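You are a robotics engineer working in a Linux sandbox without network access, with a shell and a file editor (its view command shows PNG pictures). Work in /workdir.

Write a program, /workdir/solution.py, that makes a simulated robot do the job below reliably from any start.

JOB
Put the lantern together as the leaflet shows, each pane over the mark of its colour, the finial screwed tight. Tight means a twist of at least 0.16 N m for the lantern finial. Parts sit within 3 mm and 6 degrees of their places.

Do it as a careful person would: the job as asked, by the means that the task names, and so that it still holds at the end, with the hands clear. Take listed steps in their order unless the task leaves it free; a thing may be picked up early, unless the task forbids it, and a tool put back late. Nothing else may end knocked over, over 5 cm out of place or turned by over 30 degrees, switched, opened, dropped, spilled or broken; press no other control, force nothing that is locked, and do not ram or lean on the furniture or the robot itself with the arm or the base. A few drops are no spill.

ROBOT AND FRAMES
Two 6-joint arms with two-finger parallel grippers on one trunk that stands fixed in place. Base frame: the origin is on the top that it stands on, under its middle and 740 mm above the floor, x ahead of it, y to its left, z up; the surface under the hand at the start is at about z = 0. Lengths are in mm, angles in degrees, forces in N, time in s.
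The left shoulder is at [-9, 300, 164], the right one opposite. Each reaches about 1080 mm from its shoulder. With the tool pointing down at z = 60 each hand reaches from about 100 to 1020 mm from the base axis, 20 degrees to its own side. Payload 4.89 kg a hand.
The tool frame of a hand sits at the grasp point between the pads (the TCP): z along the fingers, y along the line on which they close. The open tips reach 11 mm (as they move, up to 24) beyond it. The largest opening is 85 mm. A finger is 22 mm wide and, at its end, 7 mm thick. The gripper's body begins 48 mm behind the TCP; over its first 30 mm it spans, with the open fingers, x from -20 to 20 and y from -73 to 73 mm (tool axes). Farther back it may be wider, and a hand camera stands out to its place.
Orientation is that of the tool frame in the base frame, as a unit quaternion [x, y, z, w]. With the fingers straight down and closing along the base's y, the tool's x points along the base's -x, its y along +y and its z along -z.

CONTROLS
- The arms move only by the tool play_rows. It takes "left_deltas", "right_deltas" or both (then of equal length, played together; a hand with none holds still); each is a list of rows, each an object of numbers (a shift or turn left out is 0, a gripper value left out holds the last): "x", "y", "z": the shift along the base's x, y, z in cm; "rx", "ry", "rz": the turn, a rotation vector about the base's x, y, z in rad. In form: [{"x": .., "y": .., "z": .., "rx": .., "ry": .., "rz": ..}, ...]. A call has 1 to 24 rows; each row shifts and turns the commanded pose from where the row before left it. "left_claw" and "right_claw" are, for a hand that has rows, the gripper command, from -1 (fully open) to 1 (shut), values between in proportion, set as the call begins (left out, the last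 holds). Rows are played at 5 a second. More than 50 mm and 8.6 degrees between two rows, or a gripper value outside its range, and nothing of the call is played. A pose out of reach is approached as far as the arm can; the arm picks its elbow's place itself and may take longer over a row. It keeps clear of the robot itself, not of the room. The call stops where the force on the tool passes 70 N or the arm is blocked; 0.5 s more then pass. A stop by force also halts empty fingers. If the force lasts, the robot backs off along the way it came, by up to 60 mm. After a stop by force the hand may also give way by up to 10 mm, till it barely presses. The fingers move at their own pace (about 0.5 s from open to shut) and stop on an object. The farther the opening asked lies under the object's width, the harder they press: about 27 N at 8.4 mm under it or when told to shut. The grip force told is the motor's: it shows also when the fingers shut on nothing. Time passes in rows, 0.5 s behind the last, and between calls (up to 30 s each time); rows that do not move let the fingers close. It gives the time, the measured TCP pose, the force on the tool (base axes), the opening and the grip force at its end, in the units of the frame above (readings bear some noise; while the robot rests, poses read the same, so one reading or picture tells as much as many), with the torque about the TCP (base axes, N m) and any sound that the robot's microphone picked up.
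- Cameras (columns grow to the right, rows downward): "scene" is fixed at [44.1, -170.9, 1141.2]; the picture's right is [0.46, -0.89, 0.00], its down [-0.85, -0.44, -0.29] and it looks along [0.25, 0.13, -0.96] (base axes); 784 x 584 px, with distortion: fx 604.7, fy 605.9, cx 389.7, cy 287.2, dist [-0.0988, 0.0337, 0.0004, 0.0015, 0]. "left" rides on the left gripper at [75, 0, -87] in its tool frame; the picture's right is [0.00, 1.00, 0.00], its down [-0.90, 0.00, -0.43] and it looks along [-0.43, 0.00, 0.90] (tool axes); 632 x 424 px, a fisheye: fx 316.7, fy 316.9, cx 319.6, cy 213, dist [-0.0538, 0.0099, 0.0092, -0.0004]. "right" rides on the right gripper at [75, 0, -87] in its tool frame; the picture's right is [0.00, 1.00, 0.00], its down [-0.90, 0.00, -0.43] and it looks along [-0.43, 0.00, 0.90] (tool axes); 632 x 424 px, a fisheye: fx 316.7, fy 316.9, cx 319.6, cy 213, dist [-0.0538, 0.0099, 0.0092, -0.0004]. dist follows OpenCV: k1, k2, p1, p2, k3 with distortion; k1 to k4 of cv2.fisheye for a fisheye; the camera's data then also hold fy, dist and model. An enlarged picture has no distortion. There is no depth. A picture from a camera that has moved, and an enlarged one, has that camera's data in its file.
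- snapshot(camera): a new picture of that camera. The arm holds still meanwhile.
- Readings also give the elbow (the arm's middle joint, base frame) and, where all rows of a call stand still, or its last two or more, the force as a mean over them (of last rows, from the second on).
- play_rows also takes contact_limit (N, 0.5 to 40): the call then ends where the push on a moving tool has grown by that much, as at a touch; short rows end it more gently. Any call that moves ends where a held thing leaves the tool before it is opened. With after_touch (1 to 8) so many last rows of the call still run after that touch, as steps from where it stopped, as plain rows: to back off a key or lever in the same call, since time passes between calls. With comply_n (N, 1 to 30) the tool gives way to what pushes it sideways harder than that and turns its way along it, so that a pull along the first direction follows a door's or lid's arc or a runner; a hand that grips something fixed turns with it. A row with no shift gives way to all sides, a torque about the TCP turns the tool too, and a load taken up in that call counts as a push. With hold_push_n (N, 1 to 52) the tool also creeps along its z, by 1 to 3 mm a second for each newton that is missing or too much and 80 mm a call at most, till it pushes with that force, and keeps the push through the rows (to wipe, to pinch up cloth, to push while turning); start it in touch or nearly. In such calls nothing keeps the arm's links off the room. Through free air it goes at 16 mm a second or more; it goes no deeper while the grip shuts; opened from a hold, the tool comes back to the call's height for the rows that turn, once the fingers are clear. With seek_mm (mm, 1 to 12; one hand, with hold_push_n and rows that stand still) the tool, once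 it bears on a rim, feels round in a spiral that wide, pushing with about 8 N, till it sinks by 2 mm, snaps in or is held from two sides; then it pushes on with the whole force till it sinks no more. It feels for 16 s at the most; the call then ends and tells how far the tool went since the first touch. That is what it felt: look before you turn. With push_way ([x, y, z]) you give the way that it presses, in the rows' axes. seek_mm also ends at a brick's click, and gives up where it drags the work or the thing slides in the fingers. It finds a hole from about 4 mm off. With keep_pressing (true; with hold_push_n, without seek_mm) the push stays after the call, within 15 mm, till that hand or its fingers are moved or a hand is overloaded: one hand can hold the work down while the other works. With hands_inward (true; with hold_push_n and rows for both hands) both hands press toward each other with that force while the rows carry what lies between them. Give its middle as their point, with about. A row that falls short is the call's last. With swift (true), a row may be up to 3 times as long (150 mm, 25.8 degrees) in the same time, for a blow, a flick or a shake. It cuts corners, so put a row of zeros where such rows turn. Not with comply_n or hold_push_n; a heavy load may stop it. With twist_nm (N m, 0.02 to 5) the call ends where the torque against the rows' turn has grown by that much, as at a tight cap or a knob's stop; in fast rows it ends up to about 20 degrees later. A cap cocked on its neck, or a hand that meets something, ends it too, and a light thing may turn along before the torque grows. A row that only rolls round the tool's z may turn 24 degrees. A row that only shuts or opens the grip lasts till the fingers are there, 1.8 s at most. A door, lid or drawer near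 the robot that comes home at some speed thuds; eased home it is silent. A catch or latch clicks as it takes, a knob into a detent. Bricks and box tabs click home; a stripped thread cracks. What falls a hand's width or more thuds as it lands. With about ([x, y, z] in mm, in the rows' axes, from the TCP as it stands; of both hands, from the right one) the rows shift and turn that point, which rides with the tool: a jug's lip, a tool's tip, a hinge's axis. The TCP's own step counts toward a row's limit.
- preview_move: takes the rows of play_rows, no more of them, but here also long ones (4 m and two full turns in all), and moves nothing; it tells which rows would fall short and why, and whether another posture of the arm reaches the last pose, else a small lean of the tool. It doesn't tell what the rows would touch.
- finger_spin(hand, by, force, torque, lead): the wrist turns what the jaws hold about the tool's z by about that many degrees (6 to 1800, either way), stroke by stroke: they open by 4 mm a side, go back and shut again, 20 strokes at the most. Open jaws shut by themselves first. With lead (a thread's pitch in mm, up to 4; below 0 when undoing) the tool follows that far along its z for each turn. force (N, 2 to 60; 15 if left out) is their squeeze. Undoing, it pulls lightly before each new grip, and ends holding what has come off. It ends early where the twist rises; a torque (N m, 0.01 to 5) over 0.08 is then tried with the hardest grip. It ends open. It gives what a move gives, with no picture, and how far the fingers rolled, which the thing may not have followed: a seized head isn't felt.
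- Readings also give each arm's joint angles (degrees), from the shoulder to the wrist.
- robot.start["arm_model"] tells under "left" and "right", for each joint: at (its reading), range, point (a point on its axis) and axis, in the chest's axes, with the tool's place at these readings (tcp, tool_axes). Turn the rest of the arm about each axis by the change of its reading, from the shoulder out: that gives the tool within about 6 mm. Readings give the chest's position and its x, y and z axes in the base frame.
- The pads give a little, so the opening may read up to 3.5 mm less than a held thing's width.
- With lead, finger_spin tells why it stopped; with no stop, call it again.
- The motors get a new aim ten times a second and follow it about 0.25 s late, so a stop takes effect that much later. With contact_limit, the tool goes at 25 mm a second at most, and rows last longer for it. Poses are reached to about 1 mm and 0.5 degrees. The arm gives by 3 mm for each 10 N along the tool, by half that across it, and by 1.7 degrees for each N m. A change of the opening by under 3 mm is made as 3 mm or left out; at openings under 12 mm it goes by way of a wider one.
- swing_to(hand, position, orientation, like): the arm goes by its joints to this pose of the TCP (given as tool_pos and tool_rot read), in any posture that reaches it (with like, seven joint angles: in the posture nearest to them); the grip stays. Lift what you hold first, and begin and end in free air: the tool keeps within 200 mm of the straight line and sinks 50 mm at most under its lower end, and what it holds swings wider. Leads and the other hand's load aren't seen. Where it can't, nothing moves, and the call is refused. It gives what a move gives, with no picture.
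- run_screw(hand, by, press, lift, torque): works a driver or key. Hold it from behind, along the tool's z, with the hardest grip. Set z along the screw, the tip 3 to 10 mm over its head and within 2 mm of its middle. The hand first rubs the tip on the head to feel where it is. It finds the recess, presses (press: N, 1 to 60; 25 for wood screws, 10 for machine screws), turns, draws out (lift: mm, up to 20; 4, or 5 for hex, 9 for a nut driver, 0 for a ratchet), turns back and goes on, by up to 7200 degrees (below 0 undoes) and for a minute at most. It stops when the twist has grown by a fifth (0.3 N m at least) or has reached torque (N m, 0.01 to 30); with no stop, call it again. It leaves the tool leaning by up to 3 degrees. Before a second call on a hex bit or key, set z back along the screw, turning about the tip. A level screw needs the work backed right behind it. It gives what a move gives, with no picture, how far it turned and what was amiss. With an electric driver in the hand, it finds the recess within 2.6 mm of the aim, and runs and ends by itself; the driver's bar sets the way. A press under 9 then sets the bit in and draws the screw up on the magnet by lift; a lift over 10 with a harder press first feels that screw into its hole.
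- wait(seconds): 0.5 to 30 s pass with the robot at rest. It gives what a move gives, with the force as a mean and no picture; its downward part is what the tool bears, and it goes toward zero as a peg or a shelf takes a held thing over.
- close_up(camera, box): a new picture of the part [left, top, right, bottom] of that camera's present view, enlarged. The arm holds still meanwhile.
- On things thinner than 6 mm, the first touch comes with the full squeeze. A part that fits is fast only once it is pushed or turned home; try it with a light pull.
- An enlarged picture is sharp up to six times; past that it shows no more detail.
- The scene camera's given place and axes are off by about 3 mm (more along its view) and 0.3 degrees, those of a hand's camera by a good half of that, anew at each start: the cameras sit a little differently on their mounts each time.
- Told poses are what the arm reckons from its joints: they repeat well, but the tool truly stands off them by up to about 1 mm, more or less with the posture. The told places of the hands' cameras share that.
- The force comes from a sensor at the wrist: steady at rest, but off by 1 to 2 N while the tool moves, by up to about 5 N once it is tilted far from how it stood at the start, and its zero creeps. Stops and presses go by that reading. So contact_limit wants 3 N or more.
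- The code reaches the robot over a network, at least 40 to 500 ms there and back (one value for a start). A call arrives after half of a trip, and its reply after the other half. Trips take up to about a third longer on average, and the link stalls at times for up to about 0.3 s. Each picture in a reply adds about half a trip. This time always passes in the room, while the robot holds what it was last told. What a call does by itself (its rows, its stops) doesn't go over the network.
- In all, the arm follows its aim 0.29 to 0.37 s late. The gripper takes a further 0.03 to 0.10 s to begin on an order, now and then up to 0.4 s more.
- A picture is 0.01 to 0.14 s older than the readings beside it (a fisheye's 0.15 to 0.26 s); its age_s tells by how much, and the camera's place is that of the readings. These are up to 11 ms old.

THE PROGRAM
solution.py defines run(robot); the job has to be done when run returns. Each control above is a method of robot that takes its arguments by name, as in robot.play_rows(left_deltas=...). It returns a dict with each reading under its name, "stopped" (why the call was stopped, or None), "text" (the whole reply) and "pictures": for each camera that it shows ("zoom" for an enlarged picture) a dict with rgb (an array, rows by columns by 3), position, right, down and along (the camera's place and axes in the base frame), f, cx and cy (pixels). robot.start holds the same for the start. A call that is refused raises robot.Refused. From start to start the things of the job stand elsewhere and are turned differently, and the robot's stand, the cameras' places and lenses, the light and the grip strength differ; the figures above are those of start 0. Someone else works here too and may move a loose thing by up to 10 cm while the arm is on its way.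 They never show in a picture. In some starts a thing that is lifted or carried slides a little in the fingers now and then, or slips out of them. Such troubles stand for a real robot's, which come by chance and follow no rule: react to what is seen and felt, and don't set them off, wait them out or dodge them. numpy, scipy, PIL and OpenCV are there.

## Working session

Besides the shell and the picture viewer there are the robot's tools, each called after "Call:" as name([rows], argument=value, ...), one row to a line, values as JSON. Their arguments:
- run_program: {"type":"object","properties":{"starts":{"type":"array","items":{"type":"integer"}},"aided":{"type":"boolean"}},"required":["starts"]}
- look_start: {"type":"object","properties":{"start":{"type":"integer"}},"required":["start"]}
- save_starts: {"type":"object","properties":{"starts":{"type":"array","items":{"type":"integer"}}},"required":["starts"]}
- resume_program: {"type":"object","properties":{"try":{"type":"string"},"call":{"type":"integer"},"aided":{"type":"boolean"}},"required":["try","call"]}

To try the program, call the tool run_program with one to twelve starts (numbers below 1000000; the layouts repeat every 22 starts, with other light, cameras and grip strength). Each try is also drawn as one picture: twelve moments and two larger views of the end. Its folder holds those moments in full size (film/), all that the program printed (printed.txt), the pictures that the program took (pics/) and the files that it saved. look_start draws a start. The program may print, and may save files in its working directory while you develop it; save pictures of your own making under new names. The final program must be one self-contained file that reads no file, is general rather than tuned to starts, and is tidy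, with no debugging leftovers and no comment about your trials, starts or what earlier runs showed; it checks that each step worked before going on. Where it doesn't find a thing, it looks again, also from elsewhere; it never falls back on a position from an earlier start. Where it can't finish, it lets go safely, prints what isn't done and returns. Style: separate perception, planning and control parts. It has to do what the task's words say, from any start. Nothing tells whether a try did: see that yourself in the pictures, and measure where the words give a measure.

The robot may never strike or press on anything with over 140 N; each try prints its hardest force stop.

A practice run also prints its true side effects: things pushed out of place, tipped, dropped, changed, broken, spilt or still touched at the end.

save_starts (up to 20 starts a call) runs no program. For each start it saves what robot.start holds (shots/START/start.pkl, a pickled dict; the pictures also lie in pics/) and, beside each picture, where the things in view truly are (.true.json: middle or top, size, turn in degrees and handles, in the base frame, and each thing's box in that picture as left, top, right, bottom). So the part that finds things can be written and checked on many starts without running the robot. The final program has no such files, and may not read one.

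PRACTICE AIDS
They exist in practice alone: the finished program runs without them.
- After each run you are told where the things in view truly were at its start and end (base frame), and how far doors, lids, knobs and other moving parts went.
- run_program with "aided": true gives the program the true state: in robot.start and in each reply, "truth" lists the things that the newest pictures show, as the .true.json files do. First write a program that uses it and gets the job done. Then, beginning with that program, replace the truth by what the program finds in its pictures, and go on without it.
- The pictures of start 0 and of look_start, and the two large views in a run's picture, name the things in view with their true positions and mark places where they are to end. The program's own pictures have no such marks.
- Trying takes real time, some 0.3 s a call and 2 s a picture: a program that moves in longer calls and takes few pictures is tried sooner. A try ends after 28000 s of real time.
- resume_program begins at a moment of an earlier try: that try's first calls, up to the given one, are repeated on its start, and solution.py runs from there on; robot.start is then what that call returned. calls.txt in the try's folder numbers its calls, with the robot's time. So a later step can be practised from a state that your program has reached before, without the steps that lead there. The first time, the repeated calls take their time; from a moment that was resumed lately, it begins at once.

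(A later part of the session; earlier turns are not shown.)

```bash
cd /workdir && cat src/a_geometry.py src/b_parts.py
```

```text
"""Assemble the glazed lantern: cup, candle, eight panes, roof, dome and finial.

Lengths are in mm, angles in degrees; a pose is a 4 x 4 matrix in the base frame.
"""
import contextlib
import functools
import itertools
import operator
from dataclasses import dataclass, field, replace

import cv2
import numpy as np
from scipy import ndimage
from scipy.spatial import Delaunay
from scipy.spatial.transform import Rotation


# ============================================================================ geometry

UP = np.array([0.0, 0.0, 1.0])


def unit(v):
    v = np.asarray(v, float)
    return v / np.maximum(np.linalg.norm(v, axis=-1, keepdims=True), 1e-9)


def shift(x=0.0, y=0.0, z=0.0):
    pose = np.eye(4)
    pose[:3, 3] = x, y, z
    return pose


def turn(axis, degrees):
    pose = np.eye(4)
    pose[:3, :3] = Rotation.from_euler(axis, degrees, degrees=True).as_matrix()
    return pose


def twist(step):
    """The pose, or poses, of a shift and a rotation vector in degrees: six numbers each."""
    step = np.asarray(step, float)
    pose = np.zeros(step.shape[:-1] + (4, 4))
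    pose[..., :3, :3] = Rotation.from_rotvec(step[..., 3:], degrees=True).as_matrix()
    pose[..., :3, 3] = step[..., :3]
    pose[..., 3, 3] = 1.0
    return pose


def untwist(pose):
    return np.r_[pose[:3, 3], Rotation.from_matrix(pose[:3, :3]).as_rotvec(degrees=True)]


def inverse(pose):
    return np.linalg.inv(pose)


def carry(pose, points):
    """Points given in the frame of a pose (or of each of several), in the outer frame."""
    return np.asarray(points, float) @ np.swapaxes(pose[..., :3, :3], -1, -2) + pose[..., None, :3, 3]


def heading(pose, column=0):
    return np.degrees(np.arctan2(pose[1, column], pose[0, column]))


def lean(pose):
    """The angle between a pose's z axis and the vertical."""
    return np.degrees(np.arccos(np.clip(pose[..., 2, 2], -1.0, 1.0)))


def angle_between(a, b):
    return np.degrees(np.arccos(np.clip(((a[..., :3, :3] * b[..., :3, :3]).sum((-1, -2)) - 1) / 2, -1.0, 1.0)))


def wrap(degrees, period=360.0):
    return (degrees + period / 2) % period - period / 2


def distance(a, b):
    return np.linalg.norm(a[..., :3, 3] - b[..., :3, 3], axis=-1)


def spread(x, y, z):
    return np.stack(np.meshgrid(x, y, z, indexing="ij"), -1).reshape(-1, 3).astype(float)


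def blend(start, goal, step=45.0, angle=8.0):
    """Poses along the straight way from start (left out) to goal."""
    move = goal[:3, 3] - start[:3, 3]
    spin = Rotation.from_matrix(goal[:3, :3] @ start[:3, :3].T).as_rotvec(degrees=True)
    count = int(max(1, np.ceil(np.linalg.norm(move) / step), np.ceil(np.linalg.norm(spin) / angle)))
    share = np.arange(1, count + 1)[:, None] / count
    poses = twist(np.hstack([start[:3, 3] + share * move, share * spin]))
    poses[:, :3, :3] = poses[:, :3, :3] @ start[:3, :3]
    return poses


class Solids:
    """A set of boxes and upright cylinders, for distances and lines of sight."""

    def __init__(self, poses=(), halves=(), rounds=()):
        self.poses = np.reshape(poses, (-1, 4, 4))
        self.halves = np.reshape(halves, (-1, 3)).astype(float)
        self.rounds = np.array(rounds, bool)

    @classmethod
    def box(cls, pose, x, y, z):
        """The box that spans the ranges x, y and z in the frame of the pose."""
        spans = np.array([x, y, z], float)
        return cls(pose @ shift(*spans.mean(1)), np.ptp(spans, axis=1) / 2, [False])

    @classmethod
    def cylinder(cls, pose, radius, z):
        return cls(pose @ shift(z=np.mean(z)), (radius, radius, np.ptp(z) / 2), [True])

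    def __add__(self, other):
        return Solids(np.concatenate([self.poses, other.poses]), np.concatenate([self.halves, other.halves]),
                      np.concatenate([self.rounds, other.rounds]))

    def at(self, pose):
        return Solids(pose @ self.poses, self.halves, self.rounds)

    def rims(self):
        """Points round the bottom and the top of each solid."""
        around = np.radians(np.arange(0, 360, 22.5))
        rings = np.array([(np.cos(a), np.sin(a), z) for a in around for z in (-1, 1)])
        shapes = np.where(self.rounds[:, None, None], rings, np.clip(1.5 * rings, -1, 1))
        return carry(self.poses, shapes * self.halves[:, None]).reshape(-1, 3)

    def _local(self, points):
        return (points.reshape(1, -1, 3) - self.poses[:, None, :3, 3]) @ self.poses[:, :3, :3]

    def _gaps(self, points):
        local = self._local(points)
        gaps = np.abs(local) - self.halves[:, None]
        gaps[self.rounds, :, 0] = np.hypot(local[self.rounds, :, 0], local[self.rounds, :, 1]) - self.halves[self.rounds, :1]
        gaps[self.rounds, :, 1] = -np.inf
        return np.sqrt((np.maximum(gaps, 0.0) ** 2).sum(-1)) + np.minimum(gaps.max(-1), 0.0)

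    def distance(self, points):
        """The distance of each point from the nearest solid, below zero inside one."""
        return self._gaps(points).min(0, initial=np.inf).reshape(points.shape[:-1])

    def top(self, point, radius):
        """The height of the highest solid within a radius of the vertical through a point."""
        tops = self.poses[:, 2, 3] + (np.abs(self.poses[:, 2, :3]) * self.halves).sum(1)
        line = np.c_[np.tile(point[:2], (30, 1)), np.linspace(0, 290, 30)]
        return float(tops[self._gaps(line).min(1) < radius].max(initial=0.0))

    def hide(self, points, eye):
        """Which of the points have a solid between them and the eye."""
        start = self._local(eye)
        way = self._local(points) - start + 1e-9
        ends = (np.array([-1.0, 1.0])[:, None, None, None] * self.halves[:, None] - start) / way
        enter, leave = ends.min(0).max(-1), np.minimum(ends.max(0).min(-1), 1.0)
        flat = (way[..., :2] ** 2).sum(-1)
        nearest = -(start[..., :2] * way[..., :2]).sum(-1) / flat
        chord = nearest ** 2 - ((start[..., :2] ** 2).sum(-1) - self.halves[:, :1] ** 2) / flat
        chord = np.where(self.rounds[:, None], np.sign(chord) * np.sqrt(np.abs(chord)), np.inf)
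        return (np.maximum(np.maximum(enter, nearest - chord), 0.0) < np.minimum(leave, nearest + chord)).any(0)


@dataclass
class Edges:
    """Short pieces of a surface's edges: middles, vectors, the normals on both sides, and which are sharp."""
    points: np.ndarray
    vectors: np.ndarray
    normals: np.ndarray
    sharp: np.ndarray

    @classmethod
    def cut(cls, starts, ends, normals, sharp, spacing):
        counts = np.ceil(np.linalg.norm(ends - starts, axis=1) / spacing).astype(int)
        edge = np.repeat(np.arange(len(counts)), counts)
        vectors = (ends - starts)[edge] / counts[edge, None]
        piece = np.arange(len(edge)) - (np.cumsum(counts) - counts)[edge] + 0.5
        return cls(starts[edge] + piece[:, None] * vectors, vectors, normals[edge], sharp[edge])

    @classmethod
    def skin(cls, rings, spacing=1.5):
        """The edges of the surface through rings of corners, each anticlockwise, from the bottom up."""
        onward = np.roll(rings, -1, axis=1)
        cap = np.broadcast_to(UP, rings[:1].shape)
        faces = np.concatenate([-cap, unit(np.cross(onward[1:] - rings[:-1], rings[1:] - onward[:-1])), cap])
        normals = np.concatenate([np.stack([faces[:-1], faces[1:]], -2),
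                                  np.stack([np.roll(faces, 1, axis=1), faces], -2)[1:-1]])
        sharp = (normals[..., 0, :] * normals[..., 1, :]).sum(-1) < 0.85
        sharp[[0, len(rings) - 1]] = True
        return cls.cut(np.concatenate([rings, rings[:-1]]).reshape(-1, 3), np.concatenate([onward, rings[1:]]).reshape(-1, 3),
                       normals.reshape(-1, 2, 3), sharp.ravel(), spacing)

    @classmethod
    def lathe(cls, profile, facets=72):
        """The edges of a turned part, from its (radius, height) profile; with few facets, radii are apothems."""
        bearings = (np.arange(facets) + 0.5) * 2 * np.pi / facets
        around = np.stack([np.cos(bearings), np.sin(bearings), 0 * bearings], -1) / np.cos(np.pi / facets)
        return cls.skin(np.array([r * around + z * UP for r, z in profile]))

    @classmethod
    def block(cls, x, y, z, spacing=1.0):
        return cls.skin(np.array([[(x, -y, h), (x, y, h), (-x, y, h), (-x, -y, h)] for h in (0, z)], float), spacing)

    @classmethod
    def marking(cls, corners, spacing=1.5):
        """The outline of a flat patch, its corners anticlockwise as seen."""
        corners = np.array(corners, float)
        normal = unit(np.cross(corners[1] - corners[0], corners[2] - corners[1]))
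        return cls.cut(corners, np.roll(corners, -1, axis=0), np.tile(normal, (len(corners), 2, 1)),
                       np.ones(len(corners), bool), spacing)

    def __add__(self, other):
        return Edges(*(np.concatenate(pair) for pair in zip(vars(self).values(), vars(other).values())))

    def __mul__(self, weight):
        return Edges(self.points, self.vectors * weight, self.normals, self.sharp)

    def __getitem__(self, chosen):
        return Edges(*(values[chosen] for values in vars(self).values()))

    def at(self, pose):
        return Edges(carry(pose, self.points), self.vectors @ pose[:3, :3].T, self.normals @ pose[:3, :3].T, self.sharp)

    def facing(self, eye):
        """The pieces that show from there: sharp edges at the front, and the outline."""
        front = ((eye - self.points)[:, None] * self.normals).sum(-1) > 0
        return self[np.where(self.sharp, front.any(1), front[:, 0] != front[:, 1])]


def together(shapes):
    return functools.reduce(operator.add, shapes)


def eightfold(shape):
    """A shape and its copies at every 45 degrees about z."""
    return together(shape.at(turn("z", 45 * k)) for k in range(8))


# ============================================================================ the parts

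PANE_COLOURS = ("red", "yellow", "green", "blue")    # the leaflet's order
MARK_COLOURS = ("green", "blue", "red", "yellow") * 2    # anticlockwise from the frame's x axis
HERE = shift()


@dataclass(eq=False)
class Kind:
    """A kind of thing, in its own frame: the origin under its middle, z up as it is fitted."""
    name: str
    size: tuple    # width, height
    edges: Edges
    paint: dict    # colour: points that show it
    solids: Solids
    core: Solids = field(default_factory=Solids)    # what hides its own edges
    period: float = 0.0    # the turn about z after which it looks the same; 0 for turned parts
    pitches: tuple = (0,)    # how far it can be tipped over and lie still

    def resting(self, pitch):
        """Its pose on the table with its middle over the origin."""
        width, height = self.size
        return shift(z=(width if pitch == 90 else height) / 2) @ turn("y", pitch) @ shift(z=-height / 2)

    def stances(self):
        """The ways in which it can rest there, close enough together for a search."""
        step = min(10.0, 700 / max(self.size)) if self.period != 360 else 5.0
        return np.array([turn("z", yaw) @ self.resting(pitch) for pitch in self.pitches
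                         for yaw in np.arange(0, 360 if pitch == 90 else self.period or 1, step)])

    def alike(self, pose):
        """The poses in which it rests and looks just as it does in this one."""
        if 45 < lean(pose) < 135:
            return pose[None]
        return np.array([pose @ turn("z", yaw) for yaw in np.arange(0, 360, self.period or 15)])

    def nearest_alike(self, pose, wanted):
        poses = self.alike(pose)
        return poses[angle_between(poses, wanted).argmin()]

    def middle(self, pose):
        return carry(pose, [(0, 0, self.size[1] / 2)])[0]


def inside(radius, low, high):
    """Points spread through an upright cylinder."""
    around = np.radians(np.arange(0, 360, 60))
    return np.array([(radius * np.cos(a + z), radius * np.sin(a + z), z) for z in np.linspace(low, high, 4) for a in around])


def disc(along, across):
    around = np.radians(np.arange(0, 360, 15))
    return Edges.marking(np.stack([along * np.cos(around), across * np.sin(around), 0 * around], -1))


def rectangle(x, y, spacing=1.5):
    return Edges.marking([(x[0], y[0], 0), (x[1], y[0], 0), (x[1], y[1], 0), (x[0], y[1], 0)], spacing)


def stack(*tiers):
    """Upright cylinders, each given by its radius and its top."""
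    return together(Solids.cylinder(HERE, radius, (0, top)) for radius, top in tiers)


def frame_kind():
    posts = eightfold(together(Solids.box(HERE, (57, 67), lips, (24, 116)) for lips in ((16, 27), (-27, -16))))
    spots = spread((41, 51), (-9, 0, 9), [24])
    paint = {colour: np.vstack([carry(turn("z", 45 * k + half), spots) for half in (0, 180)])
             for k, colour in enumerate(MARK_COLOURS[:4])}
    marks = eightfold(rectangle((37, 55), (-15, 15)).at(shift(z=24)))
    return Kind("frame", (160, 116), marks, paint, posts + stack((84, 23), (22.8, 33)), posts, 180)


def roof_kind():
    dots = eightfold(disc(1.95, 2.5).at(shift(52.7, 0, 27.7) @ turn("y", 35.4)))
    edges = Edges.lathe([(72.8, 13.2), (20.7, 50.2)], 8) + dots * 2 + Edges.lathe([(20, 52), (20, 75)])
    paint = np.vstack([inside(30, 15, 40), inside(58, 12, 16)])
    return Kind("roof", (150, 121), edges, {"brass": paint},
                stack((79, 25), (61, 38), (41, 50), (20, 75), (4, 121)), stack((19, 74)), 45)


def leaflet_kind():
    sheet = shift(0, -96, 0) @ turn("x", 63.2)
    paint = carry(sheet, spread(np.linspace(-200, 200, 11), np.linspace(10, 287, 8), [0]))
    solids = (Solids.box(sheet, (-210, 210), (0, 297), (-4, 0)) + Solids.box(HERE, (-210, 210), (38, 97), (0, 265))
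              + Solids.box(HERE, (-210, 210), (-30, 38), (0, 130)))
    return Kind("leaflet", (420, 265), rectangle((-210, 210), (0, 297), 8).at(sheet), {"white": paint}, solids, period=360)


def rack_kind():
    bars = together(rectangle((-34, 34), bar) for bar in ((-92, -75), (-69, -27), (-21, 21), (27, 69), (75, 92)))
    paint = spread((-28, 0, 28), (-84, -58, -38, -10, 10, 38, 58, 84), [28])
    return Kind("rack", (184, 28), bars.at(shift(z=28)), {"wood": paint},
                Solids.box(HERE, (-34, 34), (-92, 92), (0, 28)), period=180)


def pane_kind(colour):
    edges = Edges.block(20, 2, 91)
    across = np.abs(edges.vectors[:, 1]) > 0
    return Kind(f"{colour} pane", (40, 91), edges[~across] + edges[across] * 5,
                {colour: spread((-15, -5, 5, 15), [0], (75, 85, 90.5))},
                Solids.box(HERE, (-20, 20), (-2, 2), (0, 91)), period=180)


def dome_kind():
    profile = [(12, 0), (18, 3), (21.6, 6), (24, 10), (25.1, 14), (24.3, 17), (21.6, 22), (18.4, 26), (14, 30), (8.7, 34)]
    skin = Edges.lathe(profile)
    holes = disc(4.55, 4.55).at(shift(z=34)) + disc(4.55, 4.55).at(turn("y", 180))
    return Kind("dome", (50, 34), skin[~skin.sharp] + holes * 3, {"copper": inside(13, 8, 22)},
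                stack((25.3, 24), (17, 34)), pitches=(0, 180))


FRAME, ROOF, LEAFLET, RACK, DOME = frame_kind(), roof_kind(), leaflet_kind(), rack_kind(), dome_kind()
PANES = {colour: pane_kind(colour) for colour in PANE_COLOURS}
CUP = Kind("cup", (36, 30), Edges.lathe([(18, 0), (18, 30), (14.8, 30)]), {"grey": inside(10, 8, 28)},
           stack((18, 30)), pitches=(0, 90, 180))
CANDLE = Kind("candle", (26, 66), Edges.lathe([(13, 0), (13, 66)]) + Edges.lathe([(0.7, 66), (0.7, 71)]) * 2,
              {"wax": inside(7, 20, 66)}, stack((13, 66)), Solids.cylinder(HERE, 12, (1, 65)), pitches=(0, 90))
FINIAL = Kind("finial", (26, 39.5), Edges.lathe([(12.4, 0), (13, 1.2), (13, 16), (6, 21.5), (8, 28.5), (0.3, 39.5)]),
              {"brass": np.vstack([inside(6, 4, 13), inside(2, 20, 30)])}, stack((13, 18), (8, 39.5)),
              Solids.cylinder(HERE, 12, (1, 16)) + Solids.cylinder(HERE, 5, (16, 31)), pitches=(0, 90))
RACK_SLOTS = np.array([shift(0, y, 12) for y in (-72, -24, 24, 72)])
STEPS = [CUP, CANDLE, *(PANES[colour] for colour in PANE_COLOURS for _ in range(2)), ROOF, DOME, FINIAL]


@dataclass
class Handling:
    """How a part is held, and where it belongs."""
    pinch: float    # the height at which the pads take it
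    width: float    # its width there
    base: Kind    # what it is fitted to
    seat: float    # its height on that
    guide: float    # how far above that it enters its guide
    tilt: float    # how far the hand may lean when fitting it


HANDLING = {CUP: Handling(23, 36, FRAME, 24, 10, 15), CANDLE: Handling(54, 26, FRAME, 29.5, 24.5, 30),
            ROOF: Handling(66, 40, FRAME, 107, 9, 30), DOME: Handling(14, 49, ROOF, 75, 46, 30),
            FINIAL: Handling(12, 26, ROOF, 108.7, 4.8, 0),
            **dict.fromkeys(PANES.values(), Handling(81, 4, FRAME, 24, 92, 15))}
GROOVE_APOTHEM, SLOT_DEPTH = 62.0, 16.0
THREAD_PITCH, THREAD_LENGTH = 1.25, 7.5


@dataclass(eq=False)
class Thing:
    kind: Kind
    pose: np.ndarray
    carrier: "Thing" = None    # the frame or the rack that it is in

    @property
    def fitted(self):
        return self.carrier is not None and self.carrier.kind is FRAME

    def solids(self):
        return self.kind.solids.at(self.pose)

    def middle(self):
        return self.kind.middle(self.pose)
```

```bash
cd /workdir && cat src/c_vision.py
```

```text
# ============================================================================ perception: pictures

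def band(values, low, high, soft):
    return np.clip(np.minimum(values - low, high - values) / soft + 0.5, 0.0, 1.0)


class Camera:
    """Where a picture was taken from, and its lens."""

    def __init__(self, picture, pose=None):
        if pose is None:
            pose = shift(*picture["position"])
            pose[:3, :3] = Rotation.from_matrix(np.array([picture[k] for k in ("right", "down", "along")]).T).as_matrix()
        self.pose = pose
        self.focal = np.array([picture["f"], picture.get("fy", picture["f"])])
        self.centre = np.array([picture["cx"], picture["cy"]])
        self.fisheye = picture["dist"] if picture.get("model") == "fisheye" else None
        self.size = np.array(picture["rgb"].shape[1::-1])

    @property
    def eye(self):
        return self.pose[:3, 3]

    def project(self, points):
        local = (points - self.eye) @ self.pose[:3, :3]
        if self.fisheye is None:
            return local[..., :2] / np.maximum(local[..., 2:], 1e-3) * self.focal + self.centre
        off = np.hypot(local[..., :1], local[..., 1:2]) + 1e-9
        angle = np.minimum(np.arctan2(off, local[..., 2:]), 1.5)
        return local[..., :2] / off * angle * np.polyval([*self.fisheye[::-1], 1.0], angle ** 2) * self.focal + self.centre

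    def shows(self, pixels):
        framed = ((pixels > 2) & (pixels < self.size - 3)).all(-1)
        return framed if self.fisheye is None else framed & (np.linalg.norm(pixels - self.centre, axis=-1) < 312)

    def scale(self, point):
        """Pixels to the mm at a point."""
        return self.focal[0] / np.linalg.norm(point - self.eye)


class View(Camera):
    """A picture with its colours and edges, and what stands in the way in it."""

    HUES = {"red": (-25, 12, 0.42), "yellow": (43, 65, 0.5), "green": (85, 180, 0.25), "blue": (-150, -115, 0.25),
            "brass": (31, 52, 0.55), "copper": (10, 28, 0.45), "wood": (22, 44, 0.28)}

    def __init__(self, picture, pose, grey, balls=np.zeros((0, 4))):
        super().__init__(picture, pose)
        self.balls = balls[np.linalg.norm(balls[:, :3] - self.eye, axis=1) > balls[:, 3] + 5]
        balanced = picture["rgb"].astype(np.float32) * (0.4 / grey).astype(np.float32)
        self.hsv = cv2.cvtColor(cv2.GaussianBlur(balanced, (0, 0), 0.8), cv2.COLOR_RGB2HSV)
        self.lab = cv2.cvtColor(np.clip(balanced, 0, 1), cv2.COLOR_RGB2Lab) * np.float32([1.0, 1.5, 1.5])
        self.slopes, self.noise = self._slopes(cv2.GaussianBlur(self.lab, (0, 0), 1.2))
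        self.colours = {}

    @staticmethod
    def _slopes(picture):
        slopes = [cv2.Sobel(picture, cv2.CV_32F, dx, 1 - dx, scale=0.125) for dx in (1, 0)]
        return slopes, max(2.5 * np.percentile(np.sqrt((slopes[0] ** 2 + slopes[1] ** 2).sum(-1)), 25), 0.3)

    def colour(self, name):
        """For each pixel, how well it has that colour, from 0 to 1."""
        if name not in self.colours:
            self.colours[name] = self._colour(name)
        return self.colours[name]

    def _colour(self, name):
        hue, saturation, value = np.moveaxis(self.hsv, -1, 0)
        if name == "white":
            return band(value, 0.5, 9, 0.1) * band(saturation, -1, 0.3, 0.1)
        if name == "wax":
            return band(value, 0.3, 9, 0.2) * band(saturation, -1, 0.36, 0.1)
        if name == "grey":
            return band(saturation * value, -1, 0.13, 0.08)
        if name == "glint":
            contrast = np.abs(self.lab[..., 0] - cv2.medianBlur(self.lab[..., 0].astype(np.uint8), 41))
            return self.colour("grey") * np.clip(contrast / 12 - 0.15, 0, 1)
        if name == "table":
            return (self.colour("grey") - self.colour("glint")) * band(value, 0.2, 0.56, 0.08)
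        if name == "marks":
            return np.minimum(3 * sum(self.colour(mark) for mark in ("red", "green", "blue")), 1) + self.colour("brass")
        low, high, least = self.HUES[name]
        return band(wrap(hue - (low + high) / 2), (low - high) / 2, (high - low) / 2, 6) * band(saturation, least, 2, 0.12)

    def grain(self, coarseness):
        """The directions of the edges, as doubled angles, in a picture that many times smaller."""
        small = cv2.resize(self.lab, None, fx=1 / coarseness, fy=1 / coarseness, interpolation=cv2.INTER_AREA)
        (across, down), noise = self._slopes(cv2.GaussianBlur(small, (0, 0), 0.7))
        power = (across ** 2 + down ** 2).sum(-1) + max(2 * noise, 1.5) ** 2
        return np.stack([(across ** 2 - down ** 2).sum(-1), 2 * (across * down).sum(-1)], -1) / power[..., None]

    def at(self, picture, pixels, coarseness=1.0):
        """A picture's values at the nearest pixels; zero outside it."""
        index = np.clip((pixels + 0.5) / coarseness, 0, np.array(picture.shape[1::-1]) - 1).astype(int)
        values = picture[index[..., 1], index[..., 0]]
        values[~self.shows(pixels)] = 0
        return values

    def open_to(self, points, solids):
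        """Which points are in the picture with nothing in front of them."""
        way = points - self.eye
        centres = self.balls[:, :3] - self.eye
        lengths = (way ** 2).sum(-1, keepdims=True)
        along = way @ centres.T
        share = np.clip(along / lengths, 0, 1)
        behind_ball = (centres ** 2).sum(-1) - 2 * share * along + share ** 2 * lengths < self.balls[:, 3] ** 2
        return self.shows(self.project(points)) & ~behind_ball.any(1) & ~solids.hide(points - 1.5 * unit(way), self.eye)

    def edge_offsets(self, pixels, normals, reach):
        """How far along each normal the nearest clear edge lies, in pixels; NaN where there is none."""
        steps = np.linspace(-reach, reach, int(2 * reach) | 1)
        places = (pixels[:, None] + steps[:, None] * normals[:, None]).astype(np.float32)
        across, down = (cv2.remap(slope, places, None, cv2.INTER_LINEAR) for slope in self.slopes)
        x, y = normals.T[:, :, None, None]
        strength = np.linalg.norm(across * x + down * y, axis=-1)
        middle, before, after = strength[:, 1:-1], strength[:, :-2], strength[:, 2:]
        peaks = (middle > before) & (middle >= after) & (middle > self.noise)
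        peaks &= middle > 1.5 * np.linalg.norm(down * x - across * y, axis=-1)[:, 1:-1]
        merit = peaks * middle / (middle + 4 * self.noise) * np.exp(-(steps[1:-1] / reach) ** 2)
        best = np.arange(len(pixels)), merit.argmax(1)
        between = (after - before)[best] / np.maximum(2 * (2 * middle - before - after)[best], 1e-6)
        return np.where(peaks[best], steps[1:-1][best[1]] + between * (steps[1] - steps[0]), np.nan)


# ============================================================================ perception: fitting the parts' shapes

class Trace:
    """The edges of a kind that show in a view at a pose, as points evenly spread over the picture."""

    def __init__(self, view, kind, pose, screen, count):
        edges = kind.edges.at(pose).facing(view.eye)
        ways = view.project(edges.points + edges.vectors / 2) - view.project(edges.points - edges.vectors / 2)
        lengths = np.linalg.norm(ways, axis=1)
        chosen = np.searchsorted(lengths.cumsum(), (np.arange(count) + 0.5) / count * lengths.sum())
        chosen = chosen[chosen < len(lengths)]
        chosen = chosen[view.open_to(edges.points[chosen], screen + kind.core.at(pose))]
        self.view, self.share = view, len(chosen) / count
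        self.length = self.share * lengths.sum() / view.scale(pose[:3, 3])
        self.points = carry(inverse(pose), edges.points[chosen])
        self.pixels = view.project(edges.points[chosen])
        self.normals = unit(ways[chosen]) @ np.array([[0.0, 1.0], [-1.0, 0.0]])

    def snap(self, reach):
        """Moves the points onto the picture's edges within reach (pixels), and drops those that find none."""
        offsets = self.view.edge_offsets(self.pixels, self.normals, reach) if len(self.points) else np.zeros(0)
        self.count, found = len(offsets), np.isfinite(offsets)
        self.pixels = (self.pixels + offsets[:, None] * self.normals)[found]
        self.points, self.normals = self.points[found], self.normals[found]
        return self

    def misses(self, pose):
        return ((self.view.project(carry(pose, self.points)) - self.pixels) * self.normals).sum(-1)


def settle(misses, start, spreads, tolerance):
    """The numbers, each within about its spread of zero, that make most of the misses small."""
    free = np.flatnonzero(spreads)
    numbers = np.array(start, float)
    for _ in range(4):
        now = misses(numbers)
        slopes = np.stack([(misses(numbers + 0.01 * np.eye(len(numbers))[k]) - now) / 0.01 for k in free], -1)
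        weights = 0.15 / (1 + (now / tolerance) ** 2) ** 2 / tolerance ** 2
        prior = np.asarray(spreads, float)[free] ** -2
        numbers[free] -= np.linalg.solve(slopes.T * weights @ slopes + np.diag(prior),
                                         slopes.T @ (weights * now) + prior * numbers[free])
    return numbers


@dataclass
class Fit:
    view: View
    kind: Kind
    pose: np.ndarray
    support: float    # the share of the edges in sight that the picture bears out
    paint: float    # how well the colours agree
    share: float    # the share of the edges that is in sight
    merit: float

    @property
    def good(self):
        return self.support > 0.5 and self.paint > 0.4 and self.share > 0.25

    @property
    def sure(self):
        return self.support > 0.65 and self.paint > 0.5 and self.share > 0.5


def painted(view, kind, poses, screen):
    """How well the colours agree, for poses that lie close together."""
    agreement = []
    for colour, points in kind.paint.items():
        placed = carry(poses, points)
        agreement.append(view.at(view.colour(colour), view.project(placed[:, view.open_to(placed[len(poses) // 2], screen)])))
    agreement = np.hstack(agreement)
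    return agreement.sum(1) / max(agreement.shape[1], 3)


def refine(view, kind, pose, axes, spreads, screen, reach=3.0):
    """Fits a pose that is right to about reach (mm); it may shift along and turn about the axes by the spreads."""
    def moved(numbers):
        return axes @ twist(numbers) @ local

    local, numbers = inverse(axes) @ pose, np.zeros(6)
    scale = view.scale(pose[:3, 3])
    close = max(1.2, 0.35 * scale)
    for pixels in np.geomspace(max(reach * scale, 3 * close), 2.5 * close, 4):
        trace = Trace(view, kind, moved(numbers), screen, 320).snap(pixels)
        numbers = settle(lambda n: trace.misses(moved(n)), numbers, spreads, pixels / 2.5)
    pose = moved(numbers)
    support = (np.abs(trace.misses(pose)) < close).sum() / max(trace.count, 1)
    paint = painted(view, kind, pose[None], screen + kind.core.at(pose) if kind is FRAME else screen)[0]
    return Fit(view, kind, pose, support, paint, trace.share, (support - 0.4) * trace.length * (0.2 + paint))


def search(view, kind, stances, radius, screen, rise=0.7):
    """The best fit of a kind that rests in one of the stances, shifted by up to the radius."""
    step = max(radius / 12, 1.0)
    grid = np.arange(-12, 13) * step
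    shifts = twist(np.pad(spread(grid, grid, [0]), ((0, 0), (0, 3))))
    coarseness = max(1.0, step * view.scale(stances[0][:3, 3]) / 1.3)
    grain = view.grain(coarseness)
    leads = []
    for stance in stances:
        trace = Trace(view, kind, stance, screen, 90)
        across, down = trace.normals.T
        poses = shifts @ stance
        found = view.at(grain, view.project(carry(poses, trace.points)), coarseness)
        edges = (found[..., 0] * (across ** 2 - down ** 2) + found[..., 1] * 2 * across * down).sum(1) / max(len(down), 40)
        scores = (edges + 0.1) * (painted(view, kind, poses, screen) + 0.2)
        leads.append((scores.max(), poses[scores.argmax()]))
    leads.sort(key=lambda lead: -lead[0])
    fits = [refine(view, kind, pose, shift(*kind.middle(pose)), (8, 8, rise, 0, 0, 8), screen, 1.5 * step + 1)
            for _, pose in leads[:4]]
    return max(fits, key=lambda fit: fit.merit)


def read_slot(view, slot, screen):
    """The pane that best fits a slot of a rack, in which it may lean and stand off the middle."""
    poses = np.array([slot @ shift(x) @ turn("x", tilt) for x in range(-12, 13, 3) for tilt in np.linspace(-7, 7, 11)])
    scores = {kind: painted(view, kind, poses, screen) for kind in PANES.values()}
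    kind = max(scores, key=lambda kind: scores[kind].max())
    best = poses[scores[kind] >= 0.9 * scores[kind].max()]
    middle = twist(np.median([untwist(inverse(slot) @ pose) for pose in best], axis=0))
    return refine(view, kind, slot @ middle, slot, (5, 0.7, 0.5, 4, 0.5, 1), screen, 4)


def calibration(fits, screen):
    """How a camera sits off its told place, from fits of one thing seen from several sides; and that thing's pose."""
    def arrange(numbers):
        for fit, pose in zip(fits, told):
            fit.view.pose = pose @ twist(numbers[:6])
        return first @ twist([*numbers[6:9], 0, 0, numbers[9]])

    def misses(numbers):
        pose = arrange(numbers)
        return np.concatenate([trace.misses(pose) / trace.view.scale(pose[:3, 3]) for trace in traces])

    told, first, numbers = [fit.view.pose for fit in fits], fits[0].pose.copy(), np.zeros(10)
    first[:3, 3] = np.mean([fit.pose[:3, 3] for fit in fits], axis=0)
    if fits[0].kind is FRAME:
        first[2, 3] = 0.0
    for reach in (4, 2.5, 1.5, 0.8, 0.6):
        pose = arrange(numbers)
        traces = [Trace(fit.view, fit.kind, pose, screen, 400).snap(max(3, reach * fit.view.scale(pose[:3, 3]))) for fit in fits]
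        numbers = settle(misses, numbers, (2, 2, 2, 0.2, 0.2, 0.2, 5, 5, 0.5, 2), reach / 3)
    return twist(numbers[:6]), arrange(numbers)


# The colour and the size of the patch by which a kind is noticed, and how far off its middle that may lie.
PATCHES = {FRAME: ("marks", 110, 36), ROOF: ("brass", 110, 30), RACK: ("wood", 80, 72), LEAFLET: ("white", 200, 150),
           CUP: ("glint", 28, 20), CANDLE: ("white", 22, 36), DOME: ("copper", 36, 20), FINIAL: ("brass", 20, 18)}


def hints(view, kind, screen):
    """Where a wide view has a patch of the kind's colour and size on the bare table: (clearness, point) pairs."""
    colour, size, _ = PATCHES[kind]
    pitch = 4.0
    xs, ys = np.arange(-150, 780, pitch), np.arange(-850, 850, pitch)
    cells = spread(xs, ys, [np.vstack(list(kind.paint.values()))[:, 2].mean()]).reshape(len(xs), len(ys), 3)
    pixels, width = view.project(cells), size / pitch
    patch = ndimage.gaussian_filter(view.at(view.colour(colour), pixels), width / 3)
    clutter = 1 - view.at(view.colour("table"), pixels)
    around = 2 * ndimage.gaussian_filter(clutter, 1.2 * width) - ndimage.gaussian_filter(clutter, 0.85 * width)
    clearness = patch * (1.1 - np.clip(around, 0, 1))
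    peaks = (clearness == ndimage.maximum_filter(clearness, int(width))) & (clearness > 0.08)
    seen = view.open_to(cells[peaks], screen)
    return list(zip(clearness[peaks][seen], cells[peaks][seen]))


def table_grey(picture):
    """The colour that the table has in a wide picture."""
    camera = Camera(picture)
    pixels = camera.project(spread(np.arange(100, 500, 10), np.arange(-450, 450, 10), [0]))
    columns, rows = pixels[camera.shows(pixels)].astype(int).T
    colours = picture["rgb"][rows, columns].astype(float)
    saturation = np.ptp(colours, axis=1) / (colours.max(1) + 1)
    return np.median(colours[saturation <= np.percentile(saturation, 60)], axis=0)
```

```bash
cd /workdir && cat src/d_eyes.py src/e_arm.py src/f_room.py
```

```text
# ============================================================================ perception: finding and measuring

class Eyes:
    """The hand cameras, used from where the hands stand."""

    def __init__(self, robot, hands, room):
        self.robot, self.hands, self.room = robot, hands, room
        self.lenses = robot.start["pictures"]
        self.mounts = {side: inverse(hands.pose(side)) @ Camera(self.lenses[side]).pose for side in SIDES}
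        self.corrections = {}    # from where a camera is told to be to where it is
        self.greys = {}

    def _view(self, side, picture):
        balls = [np.column_stack(arm.balls(self.hands.joints(name), hand_balls(self.hands.opening(name))))
                 for name, arm in self.room.arms.items()]
        view = View(picture, Camera(picture).pose @ self.corrections.get(side, HERE), self.greys[side], np.vstack(balls))
        view.side = side
        return view

    def wide(self, side):
        picture = self.robot.snapshot(camera=side)["pictures"][side]
        self.greys.setdefault(side, table_grey(picture))
        return self._view(side, picture)

    def close(self, side, point, size):
        """An enlarged view that spans the size (mm) about a point."""
        camera = Camera(self.lenses[side], self.hands.pose(side) @ self.mounts[side])
        half = np.clip(size / 2 * camera.scale(point), 53, 200)
        centre = np.clip(camera.project(point), half, camera.size - 1 - half)
        box = [int(edge) for edge in (*(centre - half), *(centre + half))]
        return self._view(side, self.robot.close_up(camera=side, box=box)["pictures"]["zoom"])

    def screen(self, without=()):
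        """What may stand in front of a thing."""
        screen, load = self.room.solids(without) + self.room.trunk, self.room.load
        return screen + load.thing.kind.solids.at(self.hands.pose(load.side) @ inverse(load.grip)) if load else screen

    def discover(self, views, kind, tries, without=()):
        """The best fit of a kind where no other thing is known, among the clearest hints in wide views; or None."""
        screen, radius = self.screen(without), PATCHES[kind][2]
        leads = [(clearness, view, point) for view in views for clearness, point in hints(view, kind, screen)]
        fits = []
        for _, view, point in sorted(leads, key=lambda lead: -lead[0])[:tries]:
            if kind is not LEAFLET:
                view = self.close(view.side, point, max(kind.size) + 2 * radius)
            fit = search(view, kind, shift(*point[:2]) @ kind.stances(), radius, screen)
            if fit.good and screen.distance(kind.middle(fit.pose)) > 5:
                fits.append(fit)
                if fit.sure:
                    break
        return max(fits, key=lambda fit: fit.merit, default=None)

    def measure(self, side, thing, radius=12.0):
        """Fits a known thing anew, whichever way it has turned."""
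        kind, (x, y, _), screen = thing.kind, thing.middle(), self.screen([thing])
        view = self.close(side, thing.middle(), 1.2 * max(kind.size) + 2 * radius)
        fit = refine(view, kind, thing.pose, shift(*thing.middle()), (3, 3, 0.3, 0, 0, 3), screen)
        if fit.support > 0.85:
            return replace(fit, paint=1.0)    # the edges alone tell that it has stayed, whatever glare hides its colours
        floor = thing.pose[2, 3] if thing.fitted else 0.0
        return search(view, kind, shift(x, y, floor) @ kind.stances(), radius, screen)

    def read_rack(self, view, rack):
        """Notes which pane stands in each slot that the view shows."""
        for slot in rack.pose @ RACK_SLOTS:
            pane = self.room.pane_in(slot)
            fit = read_slot(view, slot, self.screen([pane]))
            if pane and fit.share > 0.5 and fit.paint < 0.1:
                self.room.things.remove(pane)
            elif fit.paint > 0.5:
                if pane is None:
                    self.room.things.append(pane := Thing(fit.kind, slot, rack))
                pane.kind, along = fit.kind, (inverse(slot) @ fit.pose)[0, 3]
                edge_on = abs(unit(view.eye - pane.middle()) @ slot[:3, 1]) < 0.12
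                if fit.sure and not edge_on and distance(slot @ shift(along), pane.pose) > 1.5:
                    pane.pose = slot @ shift(along)

    def in_hand(self):
        """Fits the held part, which may have slid down between the pads."""
        load = self.room.load
        kind, tool = load.thing.kind, self.hands.pose(load.side)
        pose, pinch = tool @ inverse(load.grip), tool @ shift(z=finger_reach(HANDLING[kind].width) - 10)
        view = self.close(load.side, kind.middle(pose), 1.6 * max(kind.size))
        fits = [refine(view, kind, shift(z=-slid) @ pose, pinch, (1.5, 0.7, 4, 0.7, 3, 1), Solids(), 2) for slid in (0, 3, 6, 9, 12)]
        return max(fits, key=lambda fit: fit.support)

    def confirm(self, side, thing):
        """Fits a part where it should be in the lantern."""
        view = self.close(side, thing.middle(), 1.3 * max(thing.kind.size) + 10)
        return refine(view, thing.kind, thing.pose, shift(*thing.middle()), (1.5, 1.5, 2, 1.5, 1.5, 2), self.screen([thing]), 2.5)


# ============================================================================ planning: the arms

FINGERS_DOWN = np.diag([-1.0, 1.0, -1.0, 1.0])
FULL_OPENING = 85.0
HAND_CAMERA = (75.0, 0.0, -87.0)


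def finger_reach(opening):
    """How far the finger tips reach beyond the TCP."""
    return np.sqrt(57.5 ** 2 - (opening / 2 - 5.5) ** 2) - 33.0


def hand_balls(opening):
    """Balls (x, y, z, radius) in the tool frame that fill the hand."""
    tip, pad = finger_reach(opening), opening / 2
    balls = [(0, 0, z, 42) for z in (-285, -242, -200, -160)]
    balls += [(0, 0, -122, 39), (83, 0, -101, 22), (55, 0, -118, 12), (-42, 0, -103, 27), (0, 0, -70, 24)]
    for side in (-1, 1):
        balls += [(x, side * (pad + 3.5), tip - 4, 4) for x in (-7, 7)]
        balls += [(x, side * (pad + 6), tip - z, 7) for x in (-4.5, 4.5) for z in (13, 24, 35)]
        balls += [(0, side * (pad + 16), tip - 50, 16), (0, side * (pad / 2 + 35), -58, 16), (0, side * 55, -80, 17)]
    return np.array(balls, float)


class Arm:
    """Closed-form kinematics of one arm, elbow up, and the balls that fill its links."""

    UPPER, FORE, OFFSET, WRIST, TOOL = 425.0, 392.0, 134.0, 100.0, 242.0

    def __init__(self, model, chest):
        self.base = np.array(model["point"][0]) + chest
        self.side = np.sign(self.base[1])
        self.limits = np.delete(np.array(model["range"]), 2, axis=0)

    def _plane(self, first_joint):
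        bearing = np.radians(-self.side * first_joint)
        ahead = np.stack([np.cos(bearing), np.sin(bearing), 0 * bearing], -1)
        return ahead, self.side * np.cross(ahead, UP)

    def joints(self, poses):
        """The joint angles for tool poses; NaN where a pose is out of reach."""
        tool_x, tool_z = poses[..., :3, 0], poses[..., :3, 2]
        wrist = poses[..., :3, 3] - self.TOOL * tool_z - self.base
        with np.errstate(invalid="ignore"):
            out = np.sqrt(wrist[..., 0] ** 2 + wrist[..., 1] ** 2 - self.OFFSET ** 2)
            pan = -self.side * np.arctan2(wrist[..., 1], wrist[..., 0]) - np.arctan2(self.OFFSET, out)
            ahead, inward = self._plane(np.degrees(pan))
            link = unit(self.side * np.cross(inward, tool_z))
            link_out, link_up = (link * ahead).sum(-1), link[..., 2]
            r, z = out - self.WRIST * link_out, wrist[..., 2] - self.WRIST * link_up
            elbow = np.arccos((r * r + z * z - self.UPPER ** 2 - self.FORE ** 2) / (2 * self.UPPER * self.FORE))
            lift = np.arctan2(r, z) - np.arctan2(self.FORE * np.sin(elbow), self.UPPER + self.FORE * np.cos(elbow))
            pitch = lift + elbow + np.arctan2(link_up, link_out)
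            swing = np.arccos(np.clip((tool_z * inward).sum(-1), -1.0, 1.0))
            roll = np.arctan2(self.side * (tool_x * np.cross(tool_z, link)).sum(-1), -(tool_x * link).sum(-1))
        middle = self.limits.mean(1)
        return wrap(np.degrees(np.stack([pan, lift, elbow, pitch, swing, roll], -1)) - middle) + middle

    def _chain(self, joints):
        ahead, inward = self._plane(joints[..., 0])
        _, lift, elbow, pitch, swing, roll = np.moveaxis(np.radians(joints), -1, 0)[..., None]
        upper = self.UPPER * (np.sin(lift) * ahead + np.cos(lift) * UP)
        fore = self.FORE * (np.sin(lift + elbow) * ahead + np.cos(lift + elbow) * UP)
        link = np.cos(pitch - lift - elbow) * ahead + np.sin(pitch - lift - elbow) * UP
        tool_z = np.cos(swing) * inward + np.sin(swing) * self.side * np.cross(link, inward)
        tool_x = -np.cos(roll) * link + np.sin(roll) * self.side * np.cross(tool_z, link)
        poses = np.zeros(joints.shape[:-1] + (4, 4))
        poses[..., :3, :3] = np.stack([tool_x, np.cross(tool_z, tool_x), tool_z], -1)
        poses[..., :3, 3] = self.base + upper + fore + self.OFFSET * inward + self.WRIST * link + self.TOOL * tool_z
        poses[..., 3, 3] = 1.0
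        return poses, np.stack([upper, fore, inward, link], -2)

    def poses(self, joints):
        return self._chain(joints)[0]

    def posture(self, pan, out, height):
        """Fingers down, that far out and high, with the first joint at pan and the last at zero."""
        joints = self.joints(shift(self.base[0] + out, self.base[1] - self.side * self.OFFSET, height) @ FINGERS_DOWN)
        return np.r_[pan, joints[1:]]

    @staticmethod
    def strain(joints):
        """How near the elbow and the wrist are to the ends of their ranges."""
        return ((joints[..., [2, 4, 5]] - (84, 90, 0)) ** 2 / np.square((72, 68, 171))) ** 3 @ np.ones(3)

    # Shares of the upper arm and forearm, mm inward, mm along the wrist link, radius.
    LINK_BALLS = np.array(
        [(0, 0, w, 0, r) for w, r in ((0, 60), (45, 60), (90, 62), (134, 86), (158, 62))]
        + [(s, 0, 138, 0, 54) for s in np.linspace(0.15, 0.88, 7)]
        + [(1, 0, w, 0, 60) for w in (0, 50, 100, 155)]
        + [(1, s, 7, 0, 42) for s in np.linspace(0.15, 0.9, 7)]
        + [(1, 1, w, 0, 43) for w in (-10, 35, 80)]
        + [(1, 1, 134, a, 43) for a in (-15, 40)], float)

    def balls(self, joints, hand):
        """Centres and radii of the balls of the links, then of the given balls of the hand."""
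        poses, vectors = self._chain(joints)
        centres = np.concatenate([self.base + self.LINK_BALLS[:, :4] @ vectors, carry(poses, hand[:, :3])], -2)
        return centres, np.r_[self.LINK_BALLS[:, 4], hand[:, 3]]


# ============================================================================ planning: ways through the room

SIDES = ("left", "right")
WALL_X = 740.0
JOINT_MARGIN = 4.0


def other(side):
    return SIDES[1 - SIDES.index(side)]


def gap_between(centres, radii, other_centres, other_radii):
    """The narrowest gap between two sets of balls."""
    squares = ((centres ** 2).sum(-1)[..., None] + (other_centres ** 2).sum(-1)[..., None, :]
               - 2 * centres @ np.swapaxes(other_centres, -1, -2))
    return (np.sqrt(np.maximum(squares, 0.0)) - radii[:, None] - other_radii).min((-1, -2))


@dataclass
class Load:
    side: str
    thing: Thing
    grip: np.ndarray


class Room:
    """Everything that the arms have to keep clear of, and ways that do so."""

    SHOULDER, UPPER_ARM, FOREARM = 5, 12, 23    # where these end among an arm's balls

    def __init__(self, start):
        chest = np.array(start["chest position"])
        self.arms = {side: Arm(start["arm_model"][side], chest) for side in SIDES}
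        self.hands = dict.fromkeys(SIDES, hand_balls(FULL_OPENING))    # with what they carry
        self.things, self.load = [], None
        self.table = None    # the part of it that things were seen to stand on, once the tall ones are known
        self.trunk = (Solids.cylinder(HERE, 50, (0, 90)) + Solids.box(HERE, (-120, 64), (-31, 31), (80, 112))
                      + Solids.cylinder(shift(-20, 0, 100) @ turn("y", -12.8), 26, (0, 690))
                      + Solids.box(HERE, (-210, -60), (-70, 70), (750, 1100)))
        for arm in self.arms.values():
            foot = shift(*arm.base[:2])
            self.trunk += Solids.cylinder(foot, 76, (0, 60)) + Solids.cylinder(foot, 61, (0, 232))

    def all_of(self, kind):
        return [thing for thing in self.things if thing.kind is kind]

    def solids(self, without=()):
        return sum((thing.solids() for thing in self.things if thing not in without), Solids())

    def outline_table(self):
        feet = [thing.solids().rims()[:, :2] for thing in self.things] + [self.trunk.poses[self.trunk.rounds, :2, 3]]
        self.table = Delaunay(np.vstack(feet))

    def group(self, thing):
        """A thing with all that it carries or is carried by."""
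        carrier = thing.carrier or thing
        return [member for member in self.things if carrier in (member, member.carrier)]

    def relocate(self, thing, pose):
        change = pose @ inverse(thing.pose)
        for member in self.group(thing):
            member.pose = change @ member.pose

    def pane_in(self, slot):
        return next((thing for thing in self.things if thing.kind in PANES.values() and distance(thing.pose, slot) < 22), None)

    def take(self, side, thing, grip):
        self.things.remove(thing)
        self.load, thing.carrier = Load(side, thing, grip), None
        rims = carry(inverse(grip), thing.kind.solids.rims())
        self.hands[side] = np.vstack([hand_balls(HANDLING[thing.kind].width), np.pad(rims, ((0, 0), (0, 1)), constant_values=2)])

    def let_go(self, pose=None, carrier=None):
        """Notes that the hand is empty, and where its load is now if that is known."""
        load, self.load = self.load, None
        self.hands[load.side] = hand_balls(HANDLING[load.thing.kind].width + NARROW_LEEWAY)
        if pose is not None:
            load.thing.pose, load.thing.carrier = pose, carrier
            self.things.append(load.thing)

    def clearance(self, side, joints, hand=None, solids=None):
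        """For each posture, the room to spare from things, the table and the robot's own body."""
        arm = self.arms[side]
        usable = ((joints > arm.limits[:, 0] + JOINT_MARGIN) & (joints < arm.limits[:, 1] - JOINT_MARGIN)).all(-1)
        usable &= (joints[..., 2] > 12) & (joints[..., 2] < 156) & (np.abs(joints[..., 4] - 90) < 68)
        spare = np.full(usable.shape, -np.inf)
        if not usable.any():
            return spare
        centres, radii = arm.balls(joints[usable], self.hands[side] if hand is None else hand)
        margins = np.full(len(radii), 1.5)
        margins[:self.FOREARM] = 8
        margins[:self.SHOULDER] = 0
        gaps = (solids or self.solids()).distance(centres) - margins
        gaps = np.minimum(gaps, np.minimum(WALL_X - centres[..., 0], centres[..., 2] + np.where(radii > 10, -4, 30)))
        far = slice(self.SHOULDER, None)
        gaps[:, far] = np.minimum(gaps[:, far], self.trunk.distance(centres[:, far]) - 11)
        own = gap_between(centres[:, :self.UPPER_ARM], radii[:self.UPPER_ARM], centres[:, self.FOREARM:], radii[self.FOREARM:])
        spare[usable] = np.minimum((gaps - radii).min(1), own - 28)
        return spare

    def from_other(self, side, joints, other_joints):
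        """For each posture, the room to spare from the other arm in the given posture."""
        return gap_between(*self.arms[side].balls(joints, self.hands[side]),
                           *self.arms[other(side)].balls(other_joints, self.hands[other(side)])) - 25

    def pans(self, side, now):
        """The range that the first joint can turn through before the shoulder meets a thing."""
        if self.table is None:
            return now[0], now[0]
        arm = self.arms[side]
        joints = np.tile(now, (171, 1))
        joints[1:, 0] = np.linspace(*arm.limits[0], 170)
        centres, radii = arm.balls(joints, self.hands[side])
        gaps = (self.solids().distance(centres[:, :self.SHOULDER]) - radii[:self.SHOULDER]).min(1)
        blocked = joints[gaps < min(gaps[0], 0.0), 0]
        return blocked[blocked < now[0]].max(initial=-160.0) + 2, blocked[blocked > now[0]].min(initial=160.0) - 2

    def _swing(self, side, start, goal):
        """The postures along a move by the joints, at most one row apart."""
        poses = self.arms[side].poses(np.linspace(start, goal, 21))
        rows = np.maximum(distance(poses[:-1], poses[1:]) / 40, angle_between(poses[:-1], poses[1:]) / 7.4) + 1e-6
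        along = np.r_[0.0, np.cumsum(rows)]
        share = np.interp(np.linspace(0, along[-1], int(np.ceil(along[-1])) + 1), along, np.linspace(0, 1, 21))
        return start + share[:, None] * (goal - start)

    def _detours(self, side, start, goal):
        """Lists of postures to pass between two others, the short ways first."""
        arm = self.arms[side]
        ends = arm.poses(np.array([start, goal]))
        yield []
        for height in ends[:, 2, 3].max() + np.array([0, 40, 90, 160, 250]):
            raised = ends.copy()
            raised[:, 2, 3] = height
            yield list(arm.joints(raised))
        for height, out in itertools.product((330, 450, 580), (400, 280, 560)):
            raised = ends.copy()
            raised[:, 2, 3] = np.maximum(np.minimum(raised[:, 2, 3] + 100, height), raised[:, 2, 3])
            first, last = arm.joints(raised)
            drawn_in = arm.posture(0, out, height)
            yield [first] + [np.r_[end[0], drawn_in[1:5], end[5]] for end in (first, last)] + [last]
            yield [np.r_[end[0], drawn_in[1:5], end[5]] for end in (start, goal)]

    def route(self, side, start, goal, other_joints):
        """Postures that lead from start to goal clear of everything, or None."""
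        def spare(joints):
            return np.minimum(self.clearance(side, joints, solids=solids), self.from_other(side, joints, other_joints))

        solids = self.solids()
        at_start, at_goal = spare(np.array([start, goal]))
        if not at_goal > min(at_start - 2, 0):
            return None
        fallback = None
        for vias in self._detours(side, start, goal):
            corners = [start, *vias, goal]
            if np.isnan(corners).any():
                continue
            way = np.concatenate([self._swing(side, a, b)[1:] for a, b in zip(corners, corners[1:])
                                  if np.abs(a - b).max() > 0.2] or [goal[None]])
            fine = np.stack([(np.vstack([start, way[:-1]]) + way) / 2, way], 1).reshape(-1, 6)
            count = np.arange(len(fine))
            room = spare(fine)
            if (room > np.minimum(20, np.minimum(at_start + 3 * count, at_goal + 3 * count[::-1]) - 2)).all():
                return way
            merit = np.minimum(room, 20).mean()
            if room.min() > min(at_start, at_goal, 2) - 2 and (fallback is None or merit > fallback[0] + 1):
                fallback = merit, way
        return fallback and fallback[1]
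```

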